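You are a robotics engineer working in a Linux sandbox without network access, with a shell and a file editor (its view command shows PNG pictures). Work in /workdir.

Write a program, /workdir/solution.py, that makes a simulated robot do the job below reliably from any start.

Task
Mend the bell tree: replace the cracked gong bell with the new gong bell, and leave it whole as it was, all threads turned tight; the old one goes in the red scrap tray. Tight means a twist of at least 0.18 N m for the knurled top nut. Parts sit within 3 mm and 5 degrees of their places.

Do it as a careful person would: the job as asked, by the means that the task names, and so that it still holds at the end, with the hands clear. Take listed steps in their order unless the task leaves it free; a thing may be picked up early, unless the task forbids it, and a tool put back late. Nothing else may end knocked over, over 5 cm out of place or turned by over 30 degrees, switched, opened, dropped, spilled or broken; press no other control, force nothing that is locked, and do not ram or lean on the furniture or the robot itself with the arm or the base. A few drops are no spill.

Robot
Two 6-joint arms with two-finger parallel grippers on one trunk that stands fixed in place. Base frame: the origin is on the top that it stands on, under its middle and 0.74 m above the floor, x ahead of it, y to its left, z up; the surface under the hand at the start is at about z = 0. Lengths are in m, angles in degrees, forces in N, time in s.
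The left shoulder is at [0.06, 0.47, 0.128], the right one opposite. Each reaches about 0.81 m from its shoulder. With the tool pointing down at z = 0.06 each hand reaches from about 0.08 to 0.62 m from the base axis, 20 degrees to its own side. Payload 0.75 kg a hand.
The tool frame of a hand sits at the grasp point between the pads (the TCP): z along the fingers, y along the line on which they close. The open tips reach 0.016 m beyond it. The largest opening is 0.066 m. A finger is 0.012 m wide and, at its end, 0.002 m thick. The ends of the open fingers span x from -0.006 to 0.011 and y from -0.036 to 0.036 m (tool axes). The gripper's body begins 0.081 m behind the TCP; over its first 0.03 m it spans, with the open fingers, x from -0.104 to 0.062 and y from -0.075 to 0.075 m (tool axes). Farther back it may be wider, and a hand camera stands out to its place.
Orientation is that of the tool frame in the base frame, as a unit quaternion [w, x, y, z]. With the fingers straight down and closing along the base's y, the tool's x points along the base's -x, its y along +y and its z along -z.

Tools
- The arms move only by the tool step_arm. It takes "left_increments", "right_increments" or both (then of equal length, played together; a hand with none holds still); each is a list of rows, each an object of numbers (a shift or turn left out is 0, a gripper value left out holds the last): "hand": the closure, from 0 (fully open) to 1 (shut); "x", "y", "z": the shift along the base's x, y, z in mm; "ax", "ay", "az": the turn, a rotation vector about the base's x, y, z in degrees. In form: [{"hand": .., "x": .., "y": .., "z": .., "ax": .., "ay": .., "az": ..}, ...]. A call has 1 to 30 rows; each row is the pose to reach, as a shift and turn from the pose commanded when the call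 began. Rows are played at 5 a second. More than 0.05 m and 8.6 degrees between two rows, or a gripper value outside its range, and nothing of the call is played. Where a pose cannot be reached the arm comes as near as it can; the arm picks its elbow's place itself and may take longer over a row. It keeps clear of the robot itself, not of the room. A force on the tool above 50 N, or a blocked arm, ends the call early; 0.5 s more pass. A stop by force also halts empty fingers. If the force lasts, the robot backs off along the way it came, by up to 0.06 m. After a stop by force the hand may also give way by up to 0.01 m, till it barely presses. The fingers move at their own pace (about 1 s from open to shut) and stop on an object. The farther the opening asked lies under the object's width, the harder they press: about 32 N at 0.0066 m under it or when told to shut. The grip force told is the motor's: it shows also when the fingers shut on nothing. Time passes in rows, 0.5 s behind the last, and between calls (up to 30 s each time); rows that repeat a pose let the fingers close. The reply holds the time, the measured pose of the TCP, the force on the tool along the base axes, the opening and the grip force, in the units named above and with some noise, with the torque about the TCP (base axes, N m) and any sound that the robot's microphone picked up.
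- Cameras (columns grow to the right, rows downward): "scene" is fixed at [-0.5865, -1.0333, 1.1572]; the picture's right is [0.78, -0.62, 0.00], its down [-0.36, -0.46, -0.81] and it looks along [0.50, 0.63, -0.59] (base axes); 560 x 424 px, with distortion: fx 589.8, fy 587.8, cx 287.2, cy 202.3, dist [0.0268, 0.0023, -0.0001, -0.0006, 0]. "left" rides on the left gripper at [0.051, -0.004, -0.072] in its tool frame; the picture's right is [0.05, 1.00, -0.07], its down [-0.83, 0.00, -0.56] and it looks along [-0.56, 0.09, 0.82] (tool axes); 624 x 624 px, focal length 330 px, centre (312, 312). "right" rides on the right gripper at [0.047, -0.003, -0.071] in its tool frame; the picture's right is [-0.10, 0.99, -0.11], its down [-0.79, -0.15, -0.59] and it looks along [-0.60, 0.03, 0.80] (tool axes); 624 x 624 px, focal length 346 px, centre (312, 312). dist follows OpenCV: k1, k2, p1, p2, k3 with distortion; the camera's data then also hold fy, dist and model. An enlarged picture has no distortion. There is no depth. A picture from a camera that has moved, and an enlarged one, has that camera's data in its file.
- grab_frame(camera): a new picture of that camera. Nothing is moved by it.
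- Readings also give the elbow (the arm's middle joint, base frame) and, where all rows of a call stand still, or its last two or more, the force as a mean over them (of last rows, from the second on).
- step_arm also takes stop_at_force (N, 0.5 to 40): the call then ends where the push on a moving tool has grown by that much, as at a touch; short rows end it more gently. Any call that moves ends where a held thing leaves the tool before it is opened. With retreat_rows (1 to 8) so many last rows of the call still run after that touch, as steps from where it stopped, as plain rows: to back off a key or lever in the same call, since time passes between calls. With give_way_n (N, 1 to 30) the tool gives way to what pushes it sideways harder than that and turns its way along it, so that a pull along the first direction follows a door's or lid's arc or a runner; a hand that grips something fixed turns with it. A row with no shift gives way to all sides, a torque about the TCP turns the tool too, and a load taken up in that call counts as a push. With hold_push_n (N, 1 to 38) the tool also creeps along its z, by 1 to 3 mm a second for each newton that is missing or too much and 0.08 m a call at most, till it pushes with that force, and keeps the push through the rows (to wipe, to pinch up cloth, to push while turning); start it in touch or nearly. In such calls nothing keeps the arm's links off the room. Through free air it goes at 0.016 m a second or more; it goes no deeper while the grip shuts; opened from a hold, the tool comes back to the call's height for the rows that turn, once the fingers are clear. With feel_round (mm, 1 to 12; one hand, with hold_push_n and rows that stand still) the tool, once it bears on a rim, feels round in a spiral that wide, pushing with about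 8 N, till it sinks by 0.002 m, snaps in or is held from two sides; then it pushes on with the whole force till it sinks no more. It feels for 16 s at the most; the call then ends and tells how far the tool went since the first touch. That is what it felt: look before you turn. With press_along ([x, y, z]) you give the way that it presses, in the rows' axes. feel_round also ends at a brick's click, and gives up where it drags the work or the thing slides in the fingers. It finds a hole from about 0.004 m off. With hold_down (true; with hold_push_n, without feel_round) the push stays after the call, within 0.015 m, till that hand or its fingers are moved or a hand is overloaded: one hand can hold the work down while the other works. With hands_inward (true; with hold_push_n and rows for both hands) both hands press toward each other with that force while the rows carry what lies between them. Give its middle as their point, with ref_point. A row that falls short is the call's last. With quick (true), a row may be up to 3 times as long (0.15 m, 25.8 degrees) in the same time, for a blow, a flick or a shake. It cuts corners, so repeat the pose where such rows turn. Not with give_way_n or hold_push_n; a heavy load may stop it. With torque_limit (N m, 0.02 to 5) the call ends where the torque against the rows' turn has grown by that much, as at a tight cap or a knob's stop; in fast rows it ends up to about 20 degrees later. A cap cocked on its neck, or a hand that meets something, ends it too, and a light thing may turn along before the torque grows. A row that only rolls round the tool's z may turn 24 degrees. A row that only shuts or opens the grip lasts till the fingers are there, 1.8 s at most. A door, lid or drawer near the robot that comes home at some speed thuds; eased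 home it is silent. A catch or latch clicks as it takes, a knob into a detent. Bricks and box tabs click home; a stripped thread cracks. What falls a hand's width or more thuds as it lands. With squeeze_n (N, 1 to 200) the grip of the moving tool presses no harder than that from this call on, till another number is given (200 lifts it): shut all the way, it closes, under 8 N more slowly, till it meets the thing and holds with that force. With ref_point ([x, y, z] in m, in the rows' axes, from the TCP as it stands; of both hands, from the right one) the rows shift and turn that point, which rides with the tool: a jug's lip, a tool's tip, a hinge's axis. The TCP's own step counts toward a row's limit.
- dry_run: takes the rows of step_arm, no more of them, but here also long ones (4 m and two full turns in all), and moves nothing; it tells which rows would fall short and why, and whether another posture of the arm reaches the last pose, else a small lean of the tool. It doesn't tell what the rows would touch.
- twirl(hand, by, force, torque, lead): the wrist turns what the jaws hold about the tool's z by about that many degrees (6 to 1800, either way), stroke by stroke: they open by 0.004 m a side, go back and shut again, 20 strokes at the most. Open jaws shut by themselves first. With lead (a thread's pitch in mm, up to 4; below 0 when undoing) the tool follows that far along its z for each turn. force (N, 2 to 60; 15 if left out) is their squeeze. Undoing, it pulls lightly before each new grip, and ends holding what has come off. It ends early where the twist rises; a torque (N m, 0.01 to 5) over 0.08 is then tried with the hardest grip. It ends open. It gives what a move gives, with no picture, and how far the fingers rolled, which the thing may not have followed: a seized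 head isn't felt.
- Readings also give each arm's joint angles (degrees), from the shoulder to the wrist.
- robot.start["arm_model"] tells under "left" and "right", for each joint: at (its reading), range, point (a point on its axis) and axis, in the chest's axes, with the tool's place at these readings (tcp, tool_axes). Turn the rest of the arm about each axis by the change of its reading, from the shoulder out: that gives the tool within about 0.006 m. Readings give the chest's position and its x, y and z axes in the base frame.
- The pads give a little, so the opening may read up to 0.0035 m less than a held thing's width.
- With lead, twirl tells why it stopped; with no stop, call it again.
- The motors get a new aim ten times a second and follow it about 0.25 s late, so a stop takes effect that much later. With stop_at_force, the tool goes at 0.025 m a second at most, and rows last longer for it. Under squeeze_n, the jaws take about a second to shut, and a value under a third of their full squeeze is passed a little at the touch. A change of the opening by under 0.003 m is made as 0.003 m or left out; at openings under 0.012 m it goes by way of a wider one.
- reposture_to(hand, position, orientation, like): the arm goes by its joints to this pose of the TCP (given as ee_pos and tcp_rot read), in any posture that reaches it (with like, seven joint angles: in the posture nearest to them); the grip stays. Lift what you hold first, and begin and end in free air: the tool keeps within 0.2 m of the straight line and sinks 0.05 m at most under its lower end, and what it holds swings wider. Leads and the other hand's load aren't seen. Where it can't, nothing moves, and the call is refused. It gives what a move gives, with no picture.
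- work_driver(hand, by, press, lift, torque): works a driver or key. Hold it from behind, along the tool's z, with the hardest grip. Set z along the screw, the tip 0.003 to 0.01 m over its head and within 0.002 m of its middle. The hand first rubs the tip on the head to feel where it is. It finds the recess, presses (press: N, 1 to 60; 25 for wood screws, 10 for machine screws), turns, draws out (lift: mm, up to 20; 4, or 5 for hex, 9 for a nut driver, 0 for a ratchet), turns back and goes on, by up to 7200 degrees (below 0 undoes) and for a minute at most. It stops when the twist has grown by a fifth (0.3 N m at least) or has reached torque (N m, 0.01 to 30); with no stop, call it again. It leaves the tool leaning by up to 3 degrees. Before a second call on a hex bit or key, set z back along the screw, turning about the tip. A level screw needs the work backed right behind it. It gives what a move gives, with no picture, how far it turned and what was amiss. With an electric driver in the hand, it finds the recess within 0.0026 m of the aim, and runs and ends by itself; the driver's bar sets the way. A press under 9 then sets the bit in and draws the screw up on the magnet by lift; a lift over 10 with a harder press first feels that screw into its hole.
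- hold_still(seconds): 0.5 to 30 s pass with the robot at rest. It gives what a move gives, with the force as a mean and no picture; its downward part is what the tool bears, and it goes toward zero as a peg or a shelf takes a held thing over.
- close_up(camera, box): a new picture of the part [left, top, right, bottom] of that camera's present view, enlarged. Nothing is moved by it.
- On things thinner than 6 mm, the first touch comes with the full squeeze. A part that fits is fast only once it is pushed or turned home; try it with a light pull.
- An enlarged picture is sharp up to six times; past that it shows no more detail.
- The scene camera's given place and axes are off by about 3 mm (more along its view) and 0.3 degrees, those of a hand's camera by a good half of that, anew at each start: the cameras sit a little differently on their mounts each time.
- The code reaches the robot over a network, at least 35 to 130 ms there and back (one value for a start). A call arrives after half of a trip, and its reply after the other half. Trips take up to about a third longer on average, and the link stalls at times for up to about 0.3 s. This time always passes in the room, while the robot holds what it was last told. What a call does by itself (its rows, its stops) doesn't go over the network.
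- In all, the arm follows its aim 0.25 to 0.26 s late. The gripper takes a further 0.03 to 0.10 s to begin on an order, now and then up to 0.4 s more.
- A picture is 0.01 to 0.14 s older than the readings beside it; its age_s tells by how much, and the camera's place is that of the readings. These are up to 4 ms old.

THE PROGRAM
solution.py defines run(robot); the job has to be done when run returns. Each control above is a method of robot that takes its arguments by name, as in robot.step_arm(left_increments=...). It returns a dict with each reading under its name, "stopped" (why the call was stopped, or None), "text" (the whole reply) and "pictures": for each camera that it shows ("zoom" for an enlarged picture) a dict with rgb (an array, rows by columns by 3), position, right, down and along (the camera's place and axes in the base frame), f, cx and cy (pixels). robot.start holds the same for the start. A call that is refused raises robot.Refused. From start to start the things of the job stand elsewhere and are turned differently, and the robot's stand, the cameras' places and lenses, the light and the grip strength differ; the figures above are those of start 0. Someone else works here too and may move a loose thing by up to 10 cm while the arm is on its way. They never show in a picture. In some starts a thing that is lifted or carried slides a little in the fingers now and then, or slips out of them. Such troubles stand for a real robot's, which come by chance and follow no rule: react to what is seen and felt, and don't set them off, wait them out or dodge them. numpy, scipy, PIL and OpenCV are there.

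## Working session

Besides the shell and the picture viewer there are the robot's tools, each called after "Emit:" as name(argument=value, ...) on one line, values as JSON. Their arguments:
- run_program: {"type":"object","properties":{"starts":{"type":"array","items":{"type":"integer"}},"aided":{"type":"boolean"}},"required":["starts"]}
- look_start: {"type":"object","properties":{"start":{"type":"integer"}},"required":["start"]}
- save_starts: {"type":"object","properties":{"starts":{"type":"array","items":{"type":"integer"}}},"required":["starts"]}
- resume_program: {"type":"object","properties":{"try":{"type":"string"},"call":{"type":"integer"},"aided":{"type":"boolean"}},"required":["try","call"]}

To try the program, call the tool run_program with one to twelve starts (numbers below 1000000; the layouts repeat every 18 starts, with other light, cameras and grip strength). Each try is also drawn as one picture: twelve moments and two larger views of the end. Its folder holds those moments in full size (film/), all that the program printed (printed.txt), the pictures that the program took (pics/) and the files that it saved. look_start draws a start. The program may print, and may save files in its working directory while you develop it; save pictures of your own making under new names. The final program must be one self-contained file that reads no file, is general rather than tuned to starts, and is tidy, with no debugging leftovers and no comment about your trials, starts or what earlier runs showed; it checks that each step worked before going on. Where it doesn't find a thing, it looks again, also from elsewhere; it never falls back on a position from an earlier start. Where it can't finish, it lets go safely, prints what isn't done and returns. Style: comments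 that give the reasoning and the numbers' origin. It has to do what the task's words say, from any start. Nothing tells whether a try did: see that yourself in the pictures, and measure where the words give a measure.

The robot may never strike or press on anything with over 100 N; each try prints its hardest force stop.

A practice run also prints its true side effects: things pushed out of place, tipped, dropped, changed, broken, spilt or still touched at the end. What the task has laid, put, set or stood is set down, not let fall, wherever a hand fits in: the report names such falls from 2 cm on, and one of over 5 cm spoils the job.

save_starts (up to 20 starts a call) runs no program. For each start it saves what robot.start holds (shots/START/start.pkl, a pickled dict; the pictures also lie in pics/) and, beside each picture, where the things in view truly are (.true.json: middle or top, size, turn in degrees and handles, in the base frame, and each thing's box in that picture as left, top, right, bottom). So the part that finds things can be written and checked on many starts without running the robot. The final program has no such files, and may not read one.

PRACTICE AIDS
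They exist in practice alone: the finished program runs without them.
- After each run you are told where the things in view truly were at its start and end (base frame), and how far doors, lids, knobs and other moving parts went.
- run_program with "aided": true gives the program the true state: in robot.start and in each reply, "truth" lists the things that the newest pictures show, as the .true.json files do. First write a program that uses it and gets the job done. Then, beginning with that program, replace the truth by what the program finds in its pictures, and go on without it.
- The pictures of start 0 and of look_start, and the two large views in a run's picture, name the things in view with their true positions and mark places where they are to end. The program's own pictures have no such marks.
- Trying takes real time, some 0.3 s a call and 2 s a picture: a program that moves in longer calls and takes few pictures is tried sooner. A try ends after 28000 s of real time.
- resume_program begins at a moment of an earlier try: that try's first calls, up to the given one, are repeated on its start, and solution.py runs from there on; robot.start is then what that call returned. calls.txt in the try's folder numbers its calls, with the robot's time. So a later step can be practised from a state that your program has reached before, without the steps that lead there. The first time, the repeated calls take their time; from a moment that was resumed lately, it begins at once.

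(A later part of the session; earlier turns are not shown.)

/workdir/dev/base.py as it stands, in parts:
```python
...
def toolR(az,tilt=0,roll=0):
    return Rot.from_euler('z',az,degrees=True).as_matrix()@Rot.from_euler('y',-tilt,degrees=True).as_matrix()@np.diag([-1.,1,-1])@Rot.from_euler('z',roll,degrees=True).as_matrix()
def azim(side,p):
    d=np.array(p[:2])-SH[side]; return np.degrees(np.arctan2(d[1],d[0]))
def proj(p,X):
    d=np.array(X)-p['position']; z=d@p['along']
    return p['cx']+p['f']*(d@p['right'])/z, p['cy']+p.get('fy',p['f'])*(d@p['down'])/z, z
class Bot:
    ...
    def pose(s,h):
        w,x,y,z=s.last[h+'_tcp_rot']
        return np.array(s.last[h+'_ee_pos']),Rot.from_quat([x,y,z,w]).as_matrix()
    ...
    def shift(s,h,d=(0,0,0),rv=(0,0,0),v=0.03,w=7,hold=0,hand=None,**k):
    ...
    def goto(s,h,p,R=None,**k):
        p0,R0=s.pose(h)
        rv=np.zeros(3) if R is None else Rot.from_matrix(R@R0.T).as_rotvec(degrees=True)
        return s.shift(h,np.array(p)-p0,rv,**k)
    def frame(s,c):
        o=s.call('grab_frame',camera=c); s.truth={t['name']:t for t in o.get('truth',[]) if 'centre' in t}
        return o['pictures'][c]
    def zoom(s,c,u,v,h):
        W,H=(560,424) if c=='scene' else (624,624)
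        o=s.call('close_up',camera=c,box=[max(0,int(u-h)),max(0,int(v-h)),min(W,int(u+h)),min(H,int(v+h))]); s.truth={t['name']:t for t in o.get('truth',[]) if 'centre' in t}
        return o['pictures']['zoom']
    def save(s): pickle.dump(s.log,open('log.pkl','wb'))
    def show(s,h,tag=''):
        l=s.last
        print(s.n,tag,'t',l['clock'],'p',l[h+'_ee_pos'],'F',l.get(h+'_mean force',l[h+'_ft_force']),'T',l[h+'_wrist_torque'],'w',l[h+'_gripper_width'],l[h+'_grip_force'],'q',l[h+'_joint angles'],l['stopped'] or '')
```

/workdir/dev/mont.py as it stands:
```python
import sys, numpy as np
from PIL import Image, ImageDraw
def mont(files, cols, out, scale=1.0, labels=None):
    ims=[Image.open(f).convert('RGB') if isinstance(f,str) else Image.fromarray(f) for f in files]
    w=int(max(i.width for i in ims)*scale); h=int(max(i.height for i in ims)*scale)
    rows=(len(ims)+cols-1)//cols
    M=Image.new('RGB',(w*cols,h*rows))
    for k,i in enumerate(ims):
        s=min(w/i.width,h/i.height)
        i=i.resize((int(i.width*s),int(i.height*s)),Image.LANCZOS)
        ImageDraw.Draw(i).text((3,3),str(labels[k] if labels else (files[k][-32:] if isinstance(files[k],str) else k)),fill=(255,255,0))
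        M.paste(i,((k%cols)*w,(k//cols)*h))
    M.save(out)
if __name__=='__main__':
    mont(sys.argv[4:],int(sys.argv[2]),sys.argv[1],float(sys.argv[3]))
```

```bash
cd /workdir && cat > dev/e3.py <<'E'
import sys; sys.path.insert(0,'/workdir/dev')
from base import *
def run(robot):
    b=Bot(robot); T={o['name']:o for o in robot.start['truth'] if 'centre' in o}
    t=np.array(T['knurled top nut']['centre']); nb=np.array(T['new gong bell']['centre'])
    b.goto('left',[0.25,0.3,0.3],toolR(-40))
    h='right'; az=azim(h,t); u=np.array([np.cos(np.radians(az)),np.sin(np.radians(az)),0])
    b.goto(h,t+[0,0,0.07],toolR(az),hold=3); b.show(h); b.frame(h)
    for i in range(12):
        b.shift(h,hold=2); b.show(h)
    for i in range(4):
        b.shift(h,hold=20); b.show(h)
    for back,up,tilt in [(0.04,0.07,0),(0.08,0.07,0),(0.12,0.05,0),(0.15,0.0,0),(0.13,-0.04,20)]:
        b.goto(h,t-back*u+[0,0,up],toolR(az,tilt),hold=3); b.show(h); p=b.frame(h)
    for dz in [0,-0.04,-0.08,-0.12,-0.17]:
        x,y,z=proj(p,t+[0,0,dz]); b.zoom(h,x,y,110)
    b.goto(h,t-0.13*u+[0,0,0.05],toolR(az,0),hold=3)
    az=azim(h,nb); u=np.array([np.cos(np.radians(az)),np.sin(np.radians(az)),0])
    for back,up,tilt in [(0.04,0.15,0),(0.0,0.06,0),(0.08,0.04,20)]:
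        b.goto(h,nb-back*u+[0,0,up],toolR(az,tilt),hold=3); b.show(h); p=b.frame(h)
    x,y,z=proj(p,nb); b.zoom(h,x,y,130)
    b.shift(h,[0,0,0.06],hold=8,hand=0.72); b.frame(h); b.zoom(h,312,290,110); b.show(h)
    ps=robot.start['pictures']['scene']; x,y,z=proj(ps,b.pose(h)[0]+[0,0,0.05]); b.zoom('scene',x,y,0.12*ps['f']/z)
    b.shift(h,rv=[0,0,-65],hold=3)
    x,y,z=proj(ps,b.pose(h)[0]+[0,0,0.05]); b.zoom('scene',x,y,0.12*ps['f']/z)
    x,y,z=proj(ps,b.pose(h)[0]+[0,0,0.01]); b.zoom('scene',x,y,0.045*ps['f']/z)
    b.shift(h,rv=[0,0,90],hold=3)
    x,y,z=proj(ps,b.pose(h)[0]+[0,0,0.05]); b.zoom('scene',x,y,0.12*ps['f']/z)
    x,y,z=proj(ps,b.pose(h)[0]+[0,0,0.01]); b.zoom('scene',x,y,0.045*ps['f']/z)
    b.save()
E
cp dev/e3.py solution.py
```

```text
(no output)
```

Emit:
run_program(starts=[6], aided=true)

```text
start 6: the program ran to its end; ended at 70 s after 52 calls; force stops 0; side effects: none; picture: runs/006_start6/film.png
truly, at the start (base frame, m): bell tree foot middle [0.256, -0.055, 0.092], turned -81.0 degrees; largest gong bell middle [0.256, -0.055, 0.052], turned -81.0 degrees; large gong bell middle [0.256, -0.055, 0.079], turned -81.0 degrees; new gong bell middle [0.306, -0.264, 0.02], turned -81.0 degrees; small gong bell middle [0.256, -0.055, 0.133], turned -81.0 degrees; smallest gong bell middle [0.256, -0.055, 0.16], turned -81.0 degrees; knurled top nut middle [0.256, -0.055, 0.196], turned -81.0 degrees; cracked gong bell middle [0.256, -0.055, 0.106], turned -81.0 degrees; red scrap tray top [0.257, 0.164, 0.003], turned -94.0 degrees; red scrap tray middle [0.257, 0.164, 0.005], turned -94.0 degrees; spares tray middle [0.287, -0.298, 0.005], turned -79.0 degrees; leaflet middle [0.547, -0.165, 0.13], turned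 -96.0 degrees
truly, at the end (base frame, m): bell tree foot middle [0.256, -0.055, 0.092], turned -81.0 degrees; largest gong bell middle [0.256, -0.055, 0.052], turned -81.0 degrees; large gong bell middle [0.256, -0.055, 0.079], turned -81.0 degrees; new gong bell middle [0.306, -0.264, 0.02], turned -81.0 degrees; small gong bell middle [0.256, -0.055, 0.133], turned -81.0 degrees; smallest gong bell middle [0.256, -0.055, 0.16], turned -81.0 degrees; knurled top nut middle [0.256, -0.055, 0.196], turned -81.0 degrees; cracked gong bell middle [0.256, -0.055, 0.106], turned -81.0 degrees; red scrap tray top [0.257, 0.164, 0.003], turned -94.0 degrees; spares tray middle [0.287, -0.298, 0.005], turned -79.0 degrees; red scrap tray middle [0.257, 0.164, 0.005], turned -94.0 degrees; leaflet middle [0.547, -0.165, 0.13], turned -96.0 degrees; clothes basket middle [0.453, -0.58, 0.035], turned 179.0 degrees
.2658] F [-3.72, -8.68, -3.99] T [-0.25, 0.05, -0.05] w 0.0659 0.0 q [64.1, 22.6, 0.0, 51.3, 1.0, 106.9, 0.1] 
12  t 16.8 p [0.2559, -0.0584, 0.2658] F [-3.96, -8.55, -4.08] T [-0.24, 0.04, -0.03] w 0.0659 0.0 q [64.1, 22.6, 0.0, 51.3, 1.0, 106.9, 0.1] 
13  t 18.1 p [0.2559, -0.0584, 0.2658] F [-3.93, -8.34, -4.05] T [-0.23, 0.03, -0.05] w 0.0659 0.0 q [64.1, 22.6, 0.0, 51.3, 1.0, 106.9, 0.1] 
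14  t 19.3 p [0.2559, -0.0584, 0.2658] F [-3.89, -8.33, -4.29] T [-0.23, 0.09, -0.03] w 0.0659 0.2 q [64.1, 22.6, 0.0, 51.3, 1.0, 106.9, 0.1] 
15  t 20.6 p [0.2559, -0.0584, 0.2658] F [-3.98, -8.2, -3.9] T [-0.25, 0.12, -0.05] w 0.0659 0.0 q [64.1, 22.6, 0.0, 51.3, 1.0, 106.9, 0.1] 
16  t 25.4 p [0.2559, -0.0584, 0.2658] F [-3.8, -8.3, -3.88] T [-0.26, 0.07, -0.03] w 0.0659 0.1 q [64.1, 22.6, 0.0, 51.3, 1.0, 106.9, 0.1] 
17  t 30.3 p [0.2559, -0.0584, 0.2658] F [-3.77, -8.35, -4.0] T [-0.24, 0.06, 0.01] w 0.0659 0.0 q [64.1, 22.6, 0.0, 51.3, 1.0, 106.9, 0.1] 
18  t 35.1 p [0.2559, -0.0584, 0.2658] F [-3.85, -8.22, -4.04] T [-0.2, 0.09, -0.01] w 0.0659 0.1 q [64.1, 22.6, 0.0, 51.3, 1.0, 106.9, 0.1] 
19  t 40.0 p [0.2559, -0.0583, 0.2658] F [-3.85, -8.32, -3.95] T [-0.25, 0.06, -0.02] w 0.0659 0.1 q [64.1, 22.6, 0.0, 51.3, 1.0, 106.9, 0.1] 
20  t 41.7 p [0.2396, -0.0864, 0.2603] F [5.34, 10.65, 5.35] T [-0.21, 0.17, 0.05] w 0.0659 0.0 q [64.8, 14.3, 0.0, 65.0, 0.2, 101.6, 0.0] 
22  t 43.5 p [0.2219, -0.1279, 0.2685] F [4.03, 8.09, 4.86] T [-0.21, 0.17, 0.05] w 0.0659 0.1 q [64.7, 4.1, 0.0, 77.2, 0.0, 98.5, -0.2] 
24  t 45.3 p [0.2057, -0.1638, 0.249] F [3.7, 7.41, 3.75] T [-0.13, 0.19, 0.0] w 0.0659 0.1 q [64.6, -4.1, 0.0, 90.8, 0.0, 92.9, -0.3] 
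26  t 47.3 p [0.1918, -0.1936, 0.1972] F [3.5, 6.55, 2.67] T [-0.24, 0.06, 0.03] w 0.0659 0.0 q [64.5, -9.6, 0.0, 106.7, -0.1, 83.0, -0.2] 
28  t 49.3 p [0.1982, -0.1737, 0.156] F [3.31, 6.29, 1.38] T [-0.19, 0.19, 0.01] w 0.0659 0.0 q [65.2, -16.4, 0.0, 123.7, -0.4, 52.9, 0.8] 
36  t 54.7 p [0.275, -0.2855, 0.1706] F [5.04, 4.43, 1.57] T [-0.15, 0.16, -0.02] w 0.0659 0.0 q [40.7, -12.6, 0.0, 114.8, 0.0, 78.5, 0.6] 
38  t 56.9 p [0.3068, -0.2659, 0.085] F [0.83, 0.75, 3.56] T [-0.23, 0.14, 0.01] w 0.0659 0.1 q [39.6, -1.3, 0.0, 120.2, 0.0, 59.7, -0.5] 
40  t 58.9 p [0.2448, -0.318, 0.0559] F [3.9, 2.78, 0.31] T [-0.14, 0.2, -0.08] w 0.0659 0.1 q [39.3, -23.5, 0.0, 150.9, 0.3, 33.3, -0.5] 
45  t 61.8 p [0.2425, -0.3199, 0.1115] F [0.68, 0.6, -5.15] T [0.13, -0.2, 0.01] w 0.0185 0.0 q [39.1, -31.4, 0.0, 143.8, 0.5, 48.8, -1.3]
```

```bash
cd /workdir && head -5 runs/006_start6/printed.txt | cut -c1-120; ls runs/006_start6/pics/*.png | tr '\n' ' '; python3 dev/mont.py /tmp/m1.png 6 0.5 $(ls runs/006_start6/pics/*.png | tail -n +4)
```

```text
2  t 5.5 p [0.2559, -0.0584, 0.2658] F [-4.08, -8.84, -4.58] T [-0.27, 0.02, -0.02] w 0.0659 0.1 q [64.1, 22.6, 0.0, 51.
4  t 6.8 p [0.2559, -0.0584, 0.2658] F [-3.81, -8.41, -4.07] T [-0.24, 0.07, -0.01] w 0.0659 0.0 q [64.1, 22.6, 0.0, 51.
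5  t 8.1 p [0.2559, -0.0584, 0.2658] F [-3.83, -8.38, -3.93] T [-0.26, 0.08, -0.02] w 0.0659 0.0 q [64.1, 22.6, 0.0, 51.
6  t 9.3 p [0.2559, -0.0584, 0.2658] F [-3.81, -8.11, -4.16] T [-0.24, 0.06, -0.01] w 0.0659 0.1 q [64.1, 22.6, 0.0, 51.
7  t 10.6 p [0.2559, -0.0584, 0.2658] F [-3.67, -8.57, -4.0] T [-0.22, 0.05, -0.02] w 0.0659 0.0 q [64.1, 22.6, 0.0, 51.
runs/006_start6/pics/000_left.png runs/006_start6/pics/000_right.png runs/006_start6/pics/000_scene.png runs/006_start6/pics/004_right.png runs/006_start6/pics/027_right.png runs/006_start6/pics/029_right.png runs/006_start6/pics/031_right.png runs/006_start6/pics/034_right.png runs/006_start6/pics/036_right.png runs/006_start6/pics/037_zoom.png runs/006_start6/pics/038_zoom.png runs/006_start6/pics/039_zoom.png runs/006_start6/pics/040_zoom.png runs/006_start6/pics/041_zoom.png runs/006_start6/pics/045_right.png runs/006_start6/pics/047_right.png runs/006_start6/pics/049_right.png runs/006_start6/pics/050_zoom.png runs/006_start6/pics/053_right.png runs/006_start6/pics/054_zoom.png runs/006_start6/pics/055_zoom.png runs/006_start6/pics/057_zoom.png runs/006_start6/pics/058_zoom.png runs/006_start6/pics/061_zoom.png runs/006_start6/pics/062_zoom.png 
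```

View /tmp/m1.png

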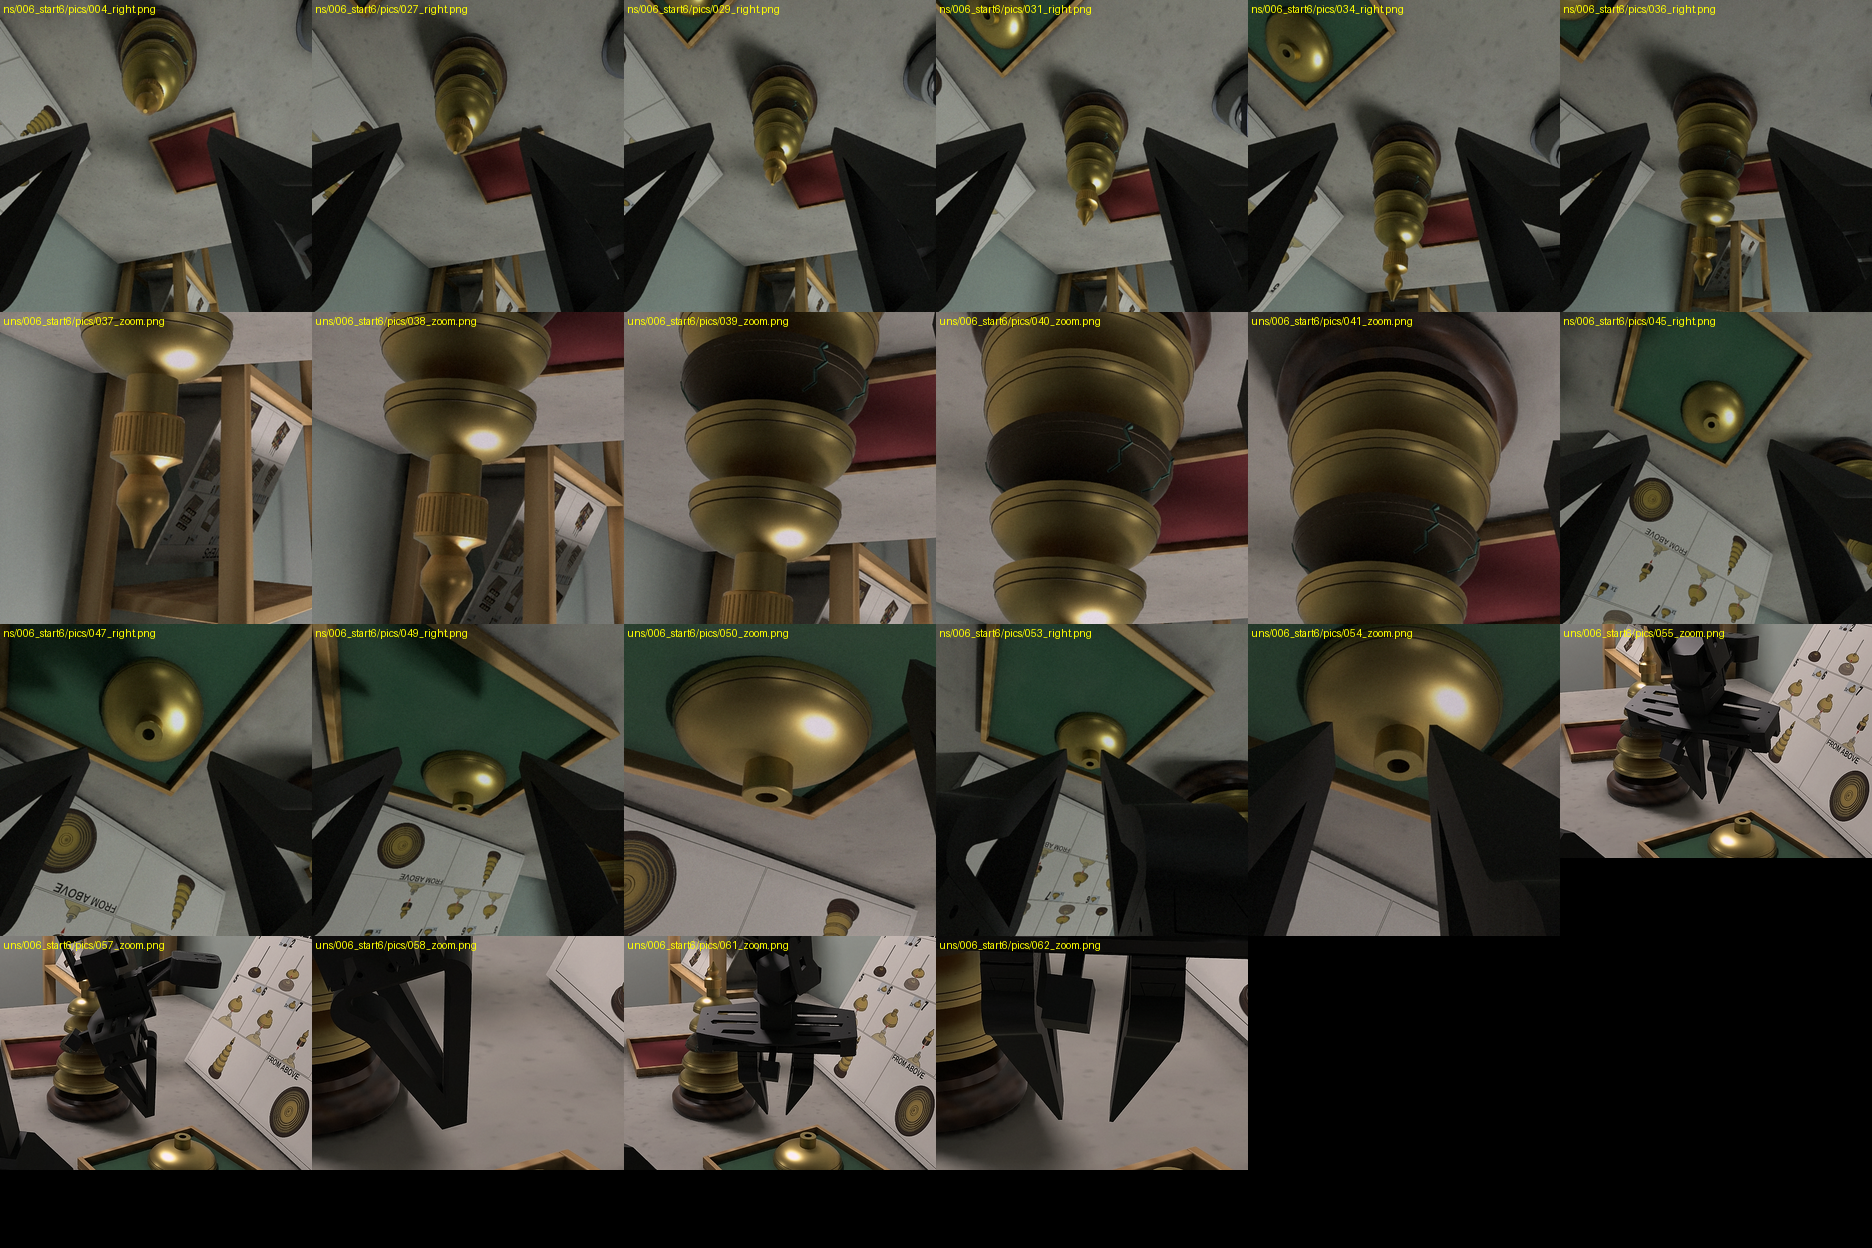

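```bash
cd /workdir/dev && cat > util.py <<'E'
import numpy as np, json, cv2
from PIL import Image
def load(f):
    f=f.replace('.png','')
    p=json.load(open(f+'.json'))
    for k in ['position','right','down','along','dist']:
        if k in p: p[k]=np.array(p[k],float)
    p['rgb']=np.array(Image.open(f+'.png').convert('RGB')); return p
E
cat > rect.py <<'E'
# resample pictures onto the plane through the axis facing the camera
from util import *
from base import proj
def rect(p,c,r,z0,z1,res):
    d=p['position'][:2]-c[:2]; d/=np.linalg.norm(d); e=np.array([-d[1],d[0],0])
    X,Z=np.meshgrid(np.arange(-r,r,res),np.arange(z1,z0,-res))
    P=np.r_[c[:2],0]+X[...,None]*e+Z[...,None]*[0,0,1]
    u,v,_=proj(p,P)
    im=cv2.remap(p['rgb'],u.astype('f4'),v.astype('f4'),cv2.INTER_CUBIC)
    im=(255*(im/255.)**0.7).astype('u1')
    for z in np.arange(np.ceil(z0*200)/200,z1,0.005):
        y=int((z1-z)/res); cv2.line(im,(0,y),(14,y),(255,255,255)); cv2.putText(im,'%d'%round(z*1000),(15,y+4),0,0.35,(255,255,255)); im[min(y,len(im)-1),::int(round(0.001/res))]=(0,255,255)
    for x in np.arange(-0.06,0.061,0.005):
        if abs(x)<r-1e-6: im[::int(round(0.001/res)),int(round((x+r)/res))]=(0,255,255)
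    return im
a=rect(load('../runs/002_start6/pics/002_zoom'),np.array([.256,-.055]),0.02,0.155,0.22,1e-4/1.4)
b=rect(load('../runs/002_start6/pics/001_zoom'),np.array([.256,-.055]),0.075,-0.025,0.0917,1e-4/0.8)
Image.fromarray(np.hstack([a[:910],b[:910]])).save('/tmp/p.png')
E
python3 rect.py
```

```text
(no output)
```

View /tmp/p.png

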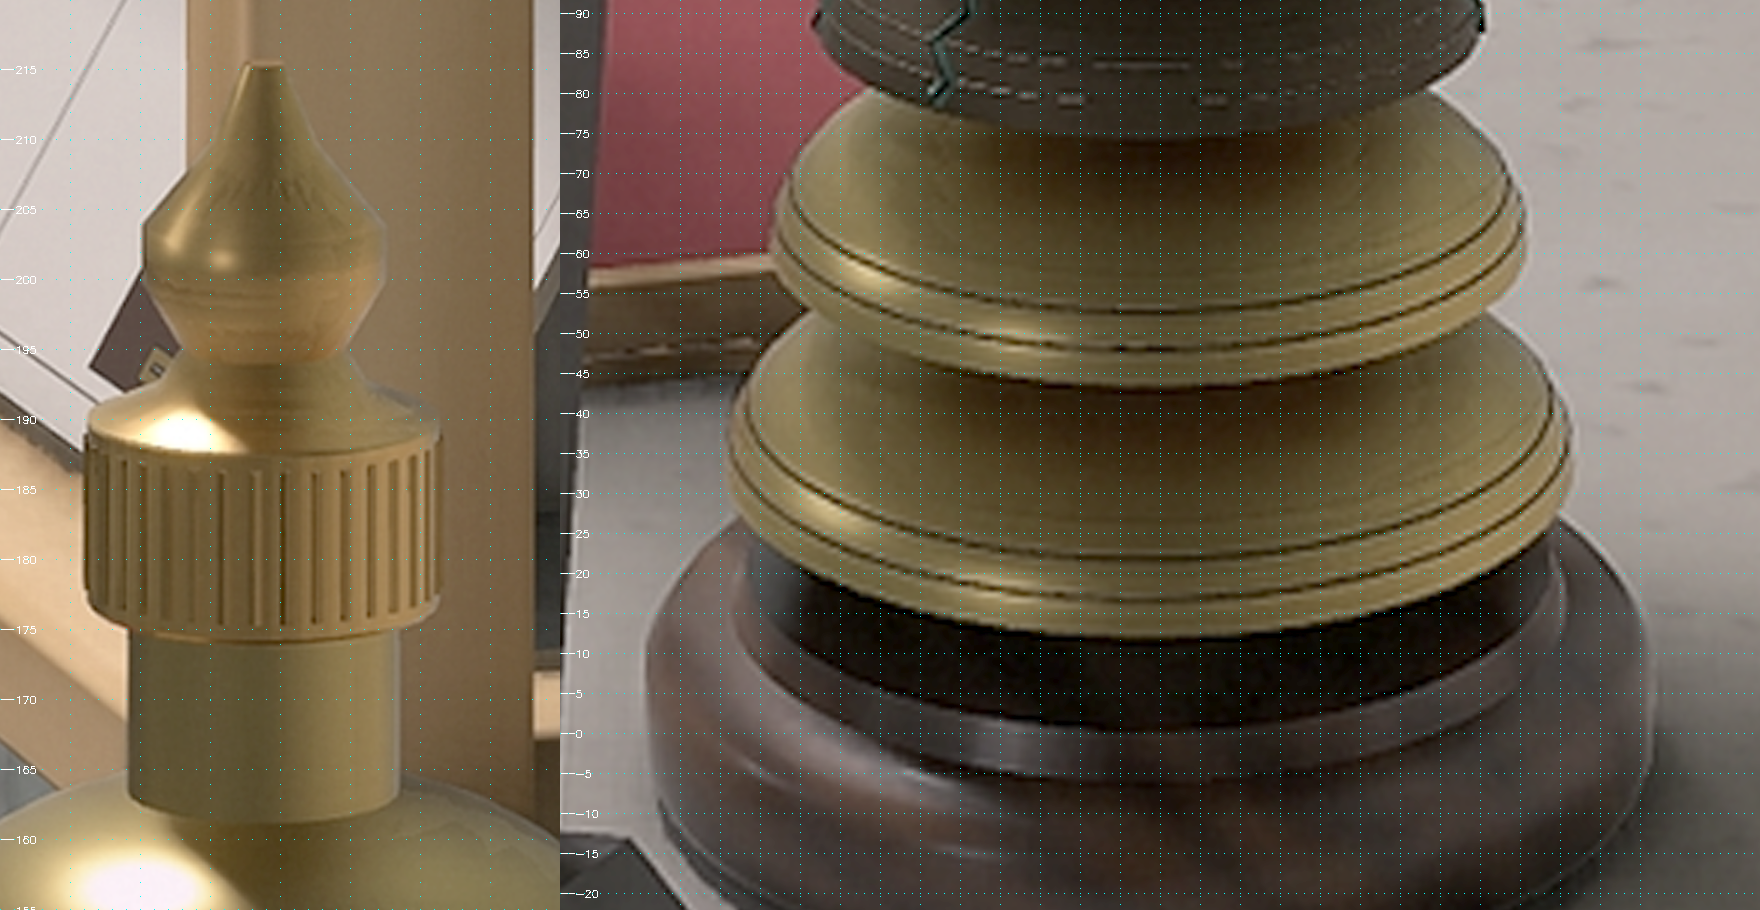

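```bash
cd /workdir/dev && cat > vis0.py <<'E'
import numpy as np, cv2
from scipy.spatial.transform import Rotation as Rot
Z=np.array([0,0,1.])
def unit(v): return v/np.linalg.norm(v,axis=-1,keepdims=True)
PAR=dict(R0=53.0,R1=47.2,R2=41.5,R3=35.7,R4=30.0,H=33.7,Hd=20.6,hub=9.6,bore=4.3,t1=.19,t2=.40,ro=0.1,z0=37.5,pitch=27.0,
  nr=12.6,nh=12.7,nr1=7.2,nz1=14.8,nr2=5.6,nz2=17.8,nr3=8.6,nz3=23.0,nz4=26.4,nr5=3.7,nz5=32.6,nr6=1.3,nz6=38.3,
  fr=62.5,fz=10.,fr1=60.,fz1=15.,fr2=52.,fz2=18.,fr3=49.,fz3=23.,rod=4.,rodz=189.)
def bell(i,P=PAR):
    R=P['R%d'%i]; t=np.linspace(0,np.arccos(P['hub']/R),24)
    prof=np.vstack([np.c_[R*np.cos(t),P['Hd']*np.sin(t)],[[P['hub'],P['H']]]])
    circ=[(R,0,0),(P['hub'],P['H'],0),(P['bore'],P['H'],0)]+[(R*np.cos(a)+P['ro'],P['Hd']*np.sin(a),1) for a in (P['t1'],P['t2'])]
    return prof,circ
def nut(P=PAR):
    prof=np.array([(P['nr'],0),(P['nr'],P['nh']),(P['nr1'],P['nz1']),(P['nr2'],P['nz2']),(P['nr3'],P['nz3']),(P['nr3'],P['nz4']),(P['nr5'],P['nz5']),(P['nr6'],P['nz6'])])
    return prof,[(P['nr'],0,0),(P['nr'],P['nh'],0),(P['nr6'],P['nz6'],0)]
def foot(P=PAR):
    return np.array([(P['fr'],0),(P['fr'],P['fz']),(P['fr1'],P['fz1']),(P['fr2'],P['fz2']),(P['fr3'],P['fz3'])]),[(P['fr'],0,0)]
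def rod(P=PAR):
    return np.array([(P['rod'],20),(P['rod'],P['rodz'])]),[(P['rod'],P['rodz'],0)]
def tree(n=5,withnut=True,P=PAR):
    parts=[(foot(P),0)]+[(bell(i,P),P['z0']+i*P['pitch']) for i in range(n)]
    parts.append((nut(P),P['z0']+4*P['pitch']+P['H']) if withnut else (rod(P),0))
    return parts
class Shape:
    def __init__(s,parts):
        s.profiles=[(p+[0,z])/1000 for (p,c),z in parts]
        s.circles=np.array([(r/1000,(h+z)/1000,k,j) for j,((p,c),z) in enumerate(parts) for r,h,k in c])
        zs=np.concatenate([p[:,1] for p in s.profiles]); s.top=zs.max()
        s.z=np.unique(np.r_[np.arange(zs.min(),s.top,0.0015),[p[j,1] for p in s.profiles for j in (0,-1)]])
        s.r=np.max([np.interp(s.z,p[:,1],p[:,0],0,0) for p in s.profiles],axis=0)
        # surface samples with normals; convex corners get a fan of normals
        pts=[]
        for j,p in enumerate(s.profiles):
            d=np.diff(p,axis=0); a=np.arctan2(-d[:,0],d[:,1])
            for i in range(len(d)):
                for t in np.linspace(0,1,int(np.hypot(*d[i])/0.0003)+2): pts.append((*(p[i]+t*d[i]),a[i],j))
                if i+1<len(d) and a[i+1]>a[i]:
                    for b in np.arange(a[i],a[i+1],0.004): pts.append((*p[i+1],b,j))
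        s.skin=np.array(pts)
    def contour(s,eye,step):
        """points, tangents, kind, part in the shape frame as seen from eye"""
        rho=np.hypot(*eye[:2]); h=eye[2]; phi=np.arctan2(eye[1],eye[0])
        r,z,a,j=s.skin.T
        c=(r-np.tan(a)*(h-z))/max(rho,1e-6); ok=np.abs(c)<1
        th=np.arccos(c[ok]); th=phi+np.r_[th,-th]; r,z,a,j=np.tile(s.skin[ok],(2,1)).T
        P=np.c_[r*np.cos(th),r*np.sin(th),z]; N=np.c_[np.cos(a)*np.cos(th),np.cos(a)*np.sin(th),np.sin(a)]
        keep=np.unique(np.c_[np.round(P/step),j],axis=0,return_index=True)[1]
        P,N,j=P[keep],N[keep],j[keep]
        Ps,Ts,Ks,Js=[P],[np.cross(N,eye-P)],[np.full(len(P),2)],[j]
        for r,z,k,j in s.circles:
            th=np.linspace(0,2*np.pi,max(8,int(2*np.pi*r/step)),endpoint=False)
            Ps.append(np.c_[r*np.cos(th),r*np.sin(th),0*th+z]); Ts.append(np.c_[-np.sin(th),np.cos(th),0*th]); Ks.append(0*th+k); Js.append(0*th+j)
        P,T,K,J=map(np.concatenate,(Ps,Ts,Ks,Js))
        ok=~s.hides(P,eye)
        return P[ok],unit(T[ok]),K[ok].astype(int),J[ok].astype(int)
    def hides(s,P,eye,margin=-0.0003):
        t=(s.z-P[:,2:])/(eye[2]-P[:,2:]+1e-9)
        x=P[:,:1]+t*(eye[0]-P[:,:1]); y=P[:,1:2]+t*(eye[1]-P[:,1:2])
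        return ((t>1e-4)&(t<1)&(np.hypot(x,y)<s.r+margin)).any(1)
class View:
    def __init__(s,p):
        s.c=np.array(p['position'],float); s.R=Rot.from_matrix(np.array([p['right'],p['down'],p['along']],float)).as_matrix()
        s.f=np.array([p['f'],p.get('fy',p['f'])]); s.mid=np.array([p['cx'],p['cy']])-0.5; s.rgb=p['rgb']
        if 'dist' in p:
            K=np.array([[s.f[0],0,s.mid[0]],[0,s.f[1],s.mid[1]],[0,0,1]]); s.rgb=cv2.undistort(s.rgb,K,np.array(p['dist'],float))
        s.log=np.log(cv2.GaussianBlur(s.rgb.astype('f4'),(0,0),0.7)+20)
    def px(s,P):
        d=(P-s.c)@s.R.T
        return s.mid+s.f*d[...,:2]/np.maximum(d[...,2:],1e-3)
    def sample(s,uv,im=None):
        uv=uv.astype('f4'); return cv2.remap(s.log if im is None else im,uv[...,0],uv[...,1],cv2.INTER_LINEAR,borderMode=cv2.BORDER_REPLICATE)
def frame(axis):
    x=unit(np.cross([0,1,0],axis)); return np.c_[x,np.cross(axis,x),axis]
def measure(v,shape,o,axis,sc,reach,px=5):
    F=frame(axis); eye=F.T@(v.c-o)/sc
    dist=np.linalg.norm(eye-[0,0,shape.top*0.7])
    P,T,K,J=shape.contour(eye,px*dist/v.f[0])
    W=o+sc*P@F.T; uv=v.px(W); t=unit(v.px(W+1e-4*T@F.T)-uv); n=np.c_[-t[:,1],t[:,0]]
    H_,W_=v.rgb.shape[:2]; ok=(uv>3).all(1)&(uv<[W_-4,H_-4]).all(1)
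    P,W,uv,t,n,K,J=P[ok],W[ok],uv[ok],t[ok],n[ok],K[ok],J[ok]
    k=np.arange(-np.ceil(2*reach)-2,np.ceil(2*reach)+2.1,0.5)
    line=uv[:,None]+k[:,None]*n[:,None]
    I=np.mean([v.sample(line+a*t[:,None]) for a in (-2,-1,0,1,2)],axis=0)
    edge=np.linalg.norm(I[:,6:-2]-I[:,2:-6],axis=2)
    dark=np.maximum(0,(np.minimum(I[:,8:].sum(2),I[:,:-8].sum(2))-I[:,4:-4].sum(2)))
    g=np.where(K[:,None]==1,dark,edge); k=k[4:-4]
    peak=(g[:,1:-1]>=g[:,2:])&(g[:,1:-1]>g[:,:-2])
    s=g[:,1:-1]**2/(g[:,1:-1]**2+0.15**2)
    val=peak*s*(1+g[:,1:-1])*np.exp(-0.5*(k[1:-1]/reach)**2)
    b=val.argmax(1); i=np.arange(len(b)); g0,g1,g2=g[i,b],g[i,b+1],g[i,b+2]
    d=k[b+1]+0.25*np.clip((g2-g0)/(2*g1-g0-g2+1e-9),-1,1)
    return dict(P=P,W=W,uv=uv,n=n,d=d,w=s[i,b]*peak[i,b],K=K,J=J)
def fit(views,shape,o,axis,sc,sig=(0.02,0.02,0.02,0.1,0.1,1e-6),reaches=(12,9,6,4,3,2,1.5,1.2),px=5):
    o0,a0,s0=o.copy(),axis.copy(),sc; F0=frame(a0); x=np.zeros(6); sig=np.array(sig)
    def pose(x): return o0+x[:3],unit(a0+F0[:,:2]@x[3:5]),s0*(1+x[5])
    for reach in reaches:
        M=[measure(v,shape,*pose(x),reach,px) for v in views]
        def off(x):
            o,a,s=pose(x); F=frame(a)
            return np.concatenate([((v.px(o+s*m['P']@F.T)-m['uv'])*m['n']).sum(1) for v,m in zip(views,M)])
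        A=np.array([off(x+1e-5*e)/1e-5 for e in np.eye(6)]).T
        d=np.concatenate([m['d'] for m in M]); w0=np.concatenate([m['w'] for m in M]); dx=np.zeros(6)
        for c in np.geomspace(reach,max(0.5,reach/4),5):
            w=w0/(1+((d-A@dx)/c)**2)**2
            Hs=(A.T*w)@A/4+np.diag(sig**-2.)
            dx=np.linalg.solve(Hs,(A.T*w)@d/4-x/sig**2)
        x=x+dx
    res=d-A@dx
    return (*pose(x),float(np.mean(w0*np.exp(-0.5*(res/0.8)**2))),np.sqrt(np.diag(np.linalg.inv(Hs))))
def shift_search(v,shape,o,axis,sc,span=50):
    m=measure(v,shape,o,axis,sc,1,6)
    im=cv2.GaussianBlur(v.log,(0,0),1.0); gx=cv2.Sobel(im,cv2.CV_32F,1,0)/4; gy=cv2.Sobel(im,cv2.CV_32F,0,1)/4
    ang=np.round(np.arctan2(m['n'][:,1],m['n'][:,0])/(np.pi/8)).astype(int)%8
    S=np.zeros((2*span+1,)*2,'f4'); tot=(gx**2+gy**2).sum(2)
    for b in range(8):
        e=((gx*np.cos(b*np.pi/8)+gy*np.sin(b*np.pi/8))**2).sum(2)
        e=((e/(tot+0.1**2))**3).astype('f4'); e=cv2.GaussianBlur(cv2.dilate(e,np.ones((3,3))),(0,0),1.5)
        e=cv2.copyMakeBorder(e,span,span,span,span,cv2.BORDER_CONSTANT,value=0.05)
        for u,w in np.round(m['uv'][(ang==b)&(m['K']!=1)]).astype(int): S+=e[w:w+2*span+1,u:u+2*span+1]
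    j,i=np.unravel_index(S.argmax(),S.shape); c=m['uv'].mean(0)
    ray=lambda uv: unit(np.r_[(uv-v.mid)/v.f,1]@v.R)
    Q=Rot.from_rotvec(np.cross(ray(c),ray(c+[i-span,j-span]))).as_matrix()
    return v.c+Q@(o-v.c),Q@axis
def draw(v,shape,o,axis,sc,up=1):
    m=measure(v,shape,o,axis,sc,1.2); im=cv2.resize((255*(v.rgb/255.)**0.7).astype('u1'),None,fx=up,fy=up,interpolation=cv2.INTER_CUBIC)
    for uv,d,w in zip(m['uv'],m['d'],m['w']):
        cv2.circle(im,tuple(np.round(((uv+0.5)*up-0.5)*16).astype(int)),14,(0,255,0) if w>0.3 and abs(d)<1.2 else (255,0,255),-1,cv2.LINE_AA,4)
    return im
E
cat > t1.py <<'E'
from vis0 import *; from util import *; from mont import mont
import time
np.set_printoptions(precision=2,suppress=True,linewidth=200)
S=Shape(tree()); ims=[]; o0=np.array([.256,-.055,-.0023])
for f in ['002_start6/pics/001_zoom','002_start6/pics/009_right']+['006_start6/pics/%s'%n for n in ['000_left','004_right','027_right','029_right','031_right','034_right','036_right']]:
    v=View(load('../runs/'+f)); t=time.time()
    o,a=shift_search(v,S,o0,Z,1); t1=time.time()
    o,a,s,q,sd=fit([v],S,o,a,1.)
    print(f,(o-o0)*1000,'top',(o+.19*a-o0-.19*Z)*1000,np.degrees(a[:2]),round(q,2),sd*1000,round(t1-t,2),round(time.time()-t1,2)); ims.append(draw(v,S,o,a,s))
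mont(ims,3,'/tmp/p.png',0.9)
E
python3 t1.py
```

```text
002_start6/pics/001_zoom [-2.38 -3.04  1.99] top [-3.15 -6.46  1.95] [-0.23 -1.03] 0.51 [0.4  1.04 0.43 2.26 4.27 0.  ] 0.08 0.12
002_start6/pics/009_right [ -9.57 -18.09  -2.6 ] top [ -4.87 -12.15  -2.75] [1.42 1.79] 0.37 [0.23 0.28 0.94 2.21 2.27 0.  ] 0.12 0.09
006_start6/pics/000_left [ 21.65  25.12 -15.22] top [ 15.    13.01 -15.72] [-2.01 -3.65] 0.39 [0.26 0.49 0.96 2.19 4.11 0.  ] 0.11 0.08
006_start6/pics/004_right [ -3.16 -18.21   0.4 ] top [  0.69 -11.76   0.26] [1.16 1.95] 0.38 [0.2  0.22 0.54 1.67 1.81 0.  ] 0.11 0.11
006_start6/pics/027_right [ -3.6  -17.98  -0.88] top [  0.18 -11.2   -1.04] [1.14 2.04] 0.42 [0.19 0.19 0.57 1.74 1.93 0.  ] 0.11 0.11
006_start6/pics/029_right [ -4.3  -17.73  -2.88] top [ -0.84 -11.37  -3.02] [1.04 1.92] 0.43 [0.24 0.26 0.73 2.3  2.84 0.  ] 0.11 0.11
006_start6/pics/031_right [ -4.22 -16.69  -4.74] top [ -0.89 -10.38  -4.87] [1.01 1.9 ] 0.44 [0.3  0.39 0.7  2.93 4.16 0.  ] 0.12 0.1
006_start6/pics/034_right [ -3.71 -14.92  -5.95] top [-0.42 -8.88 -6.08] [0.99 1.82] 0.43 [0.34 0.44 0.39 2.94 4.52 0.  ] 0.1 0.1
006_start6/pics/036_right [ -0.07 -12.97  -8.54] top [ 1.56 -7.22 -8.64] [0.49 1.73] 0.42 [0.28 0.4  0.24 2.61 4.01 0.  ] 0.11 0.12
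```

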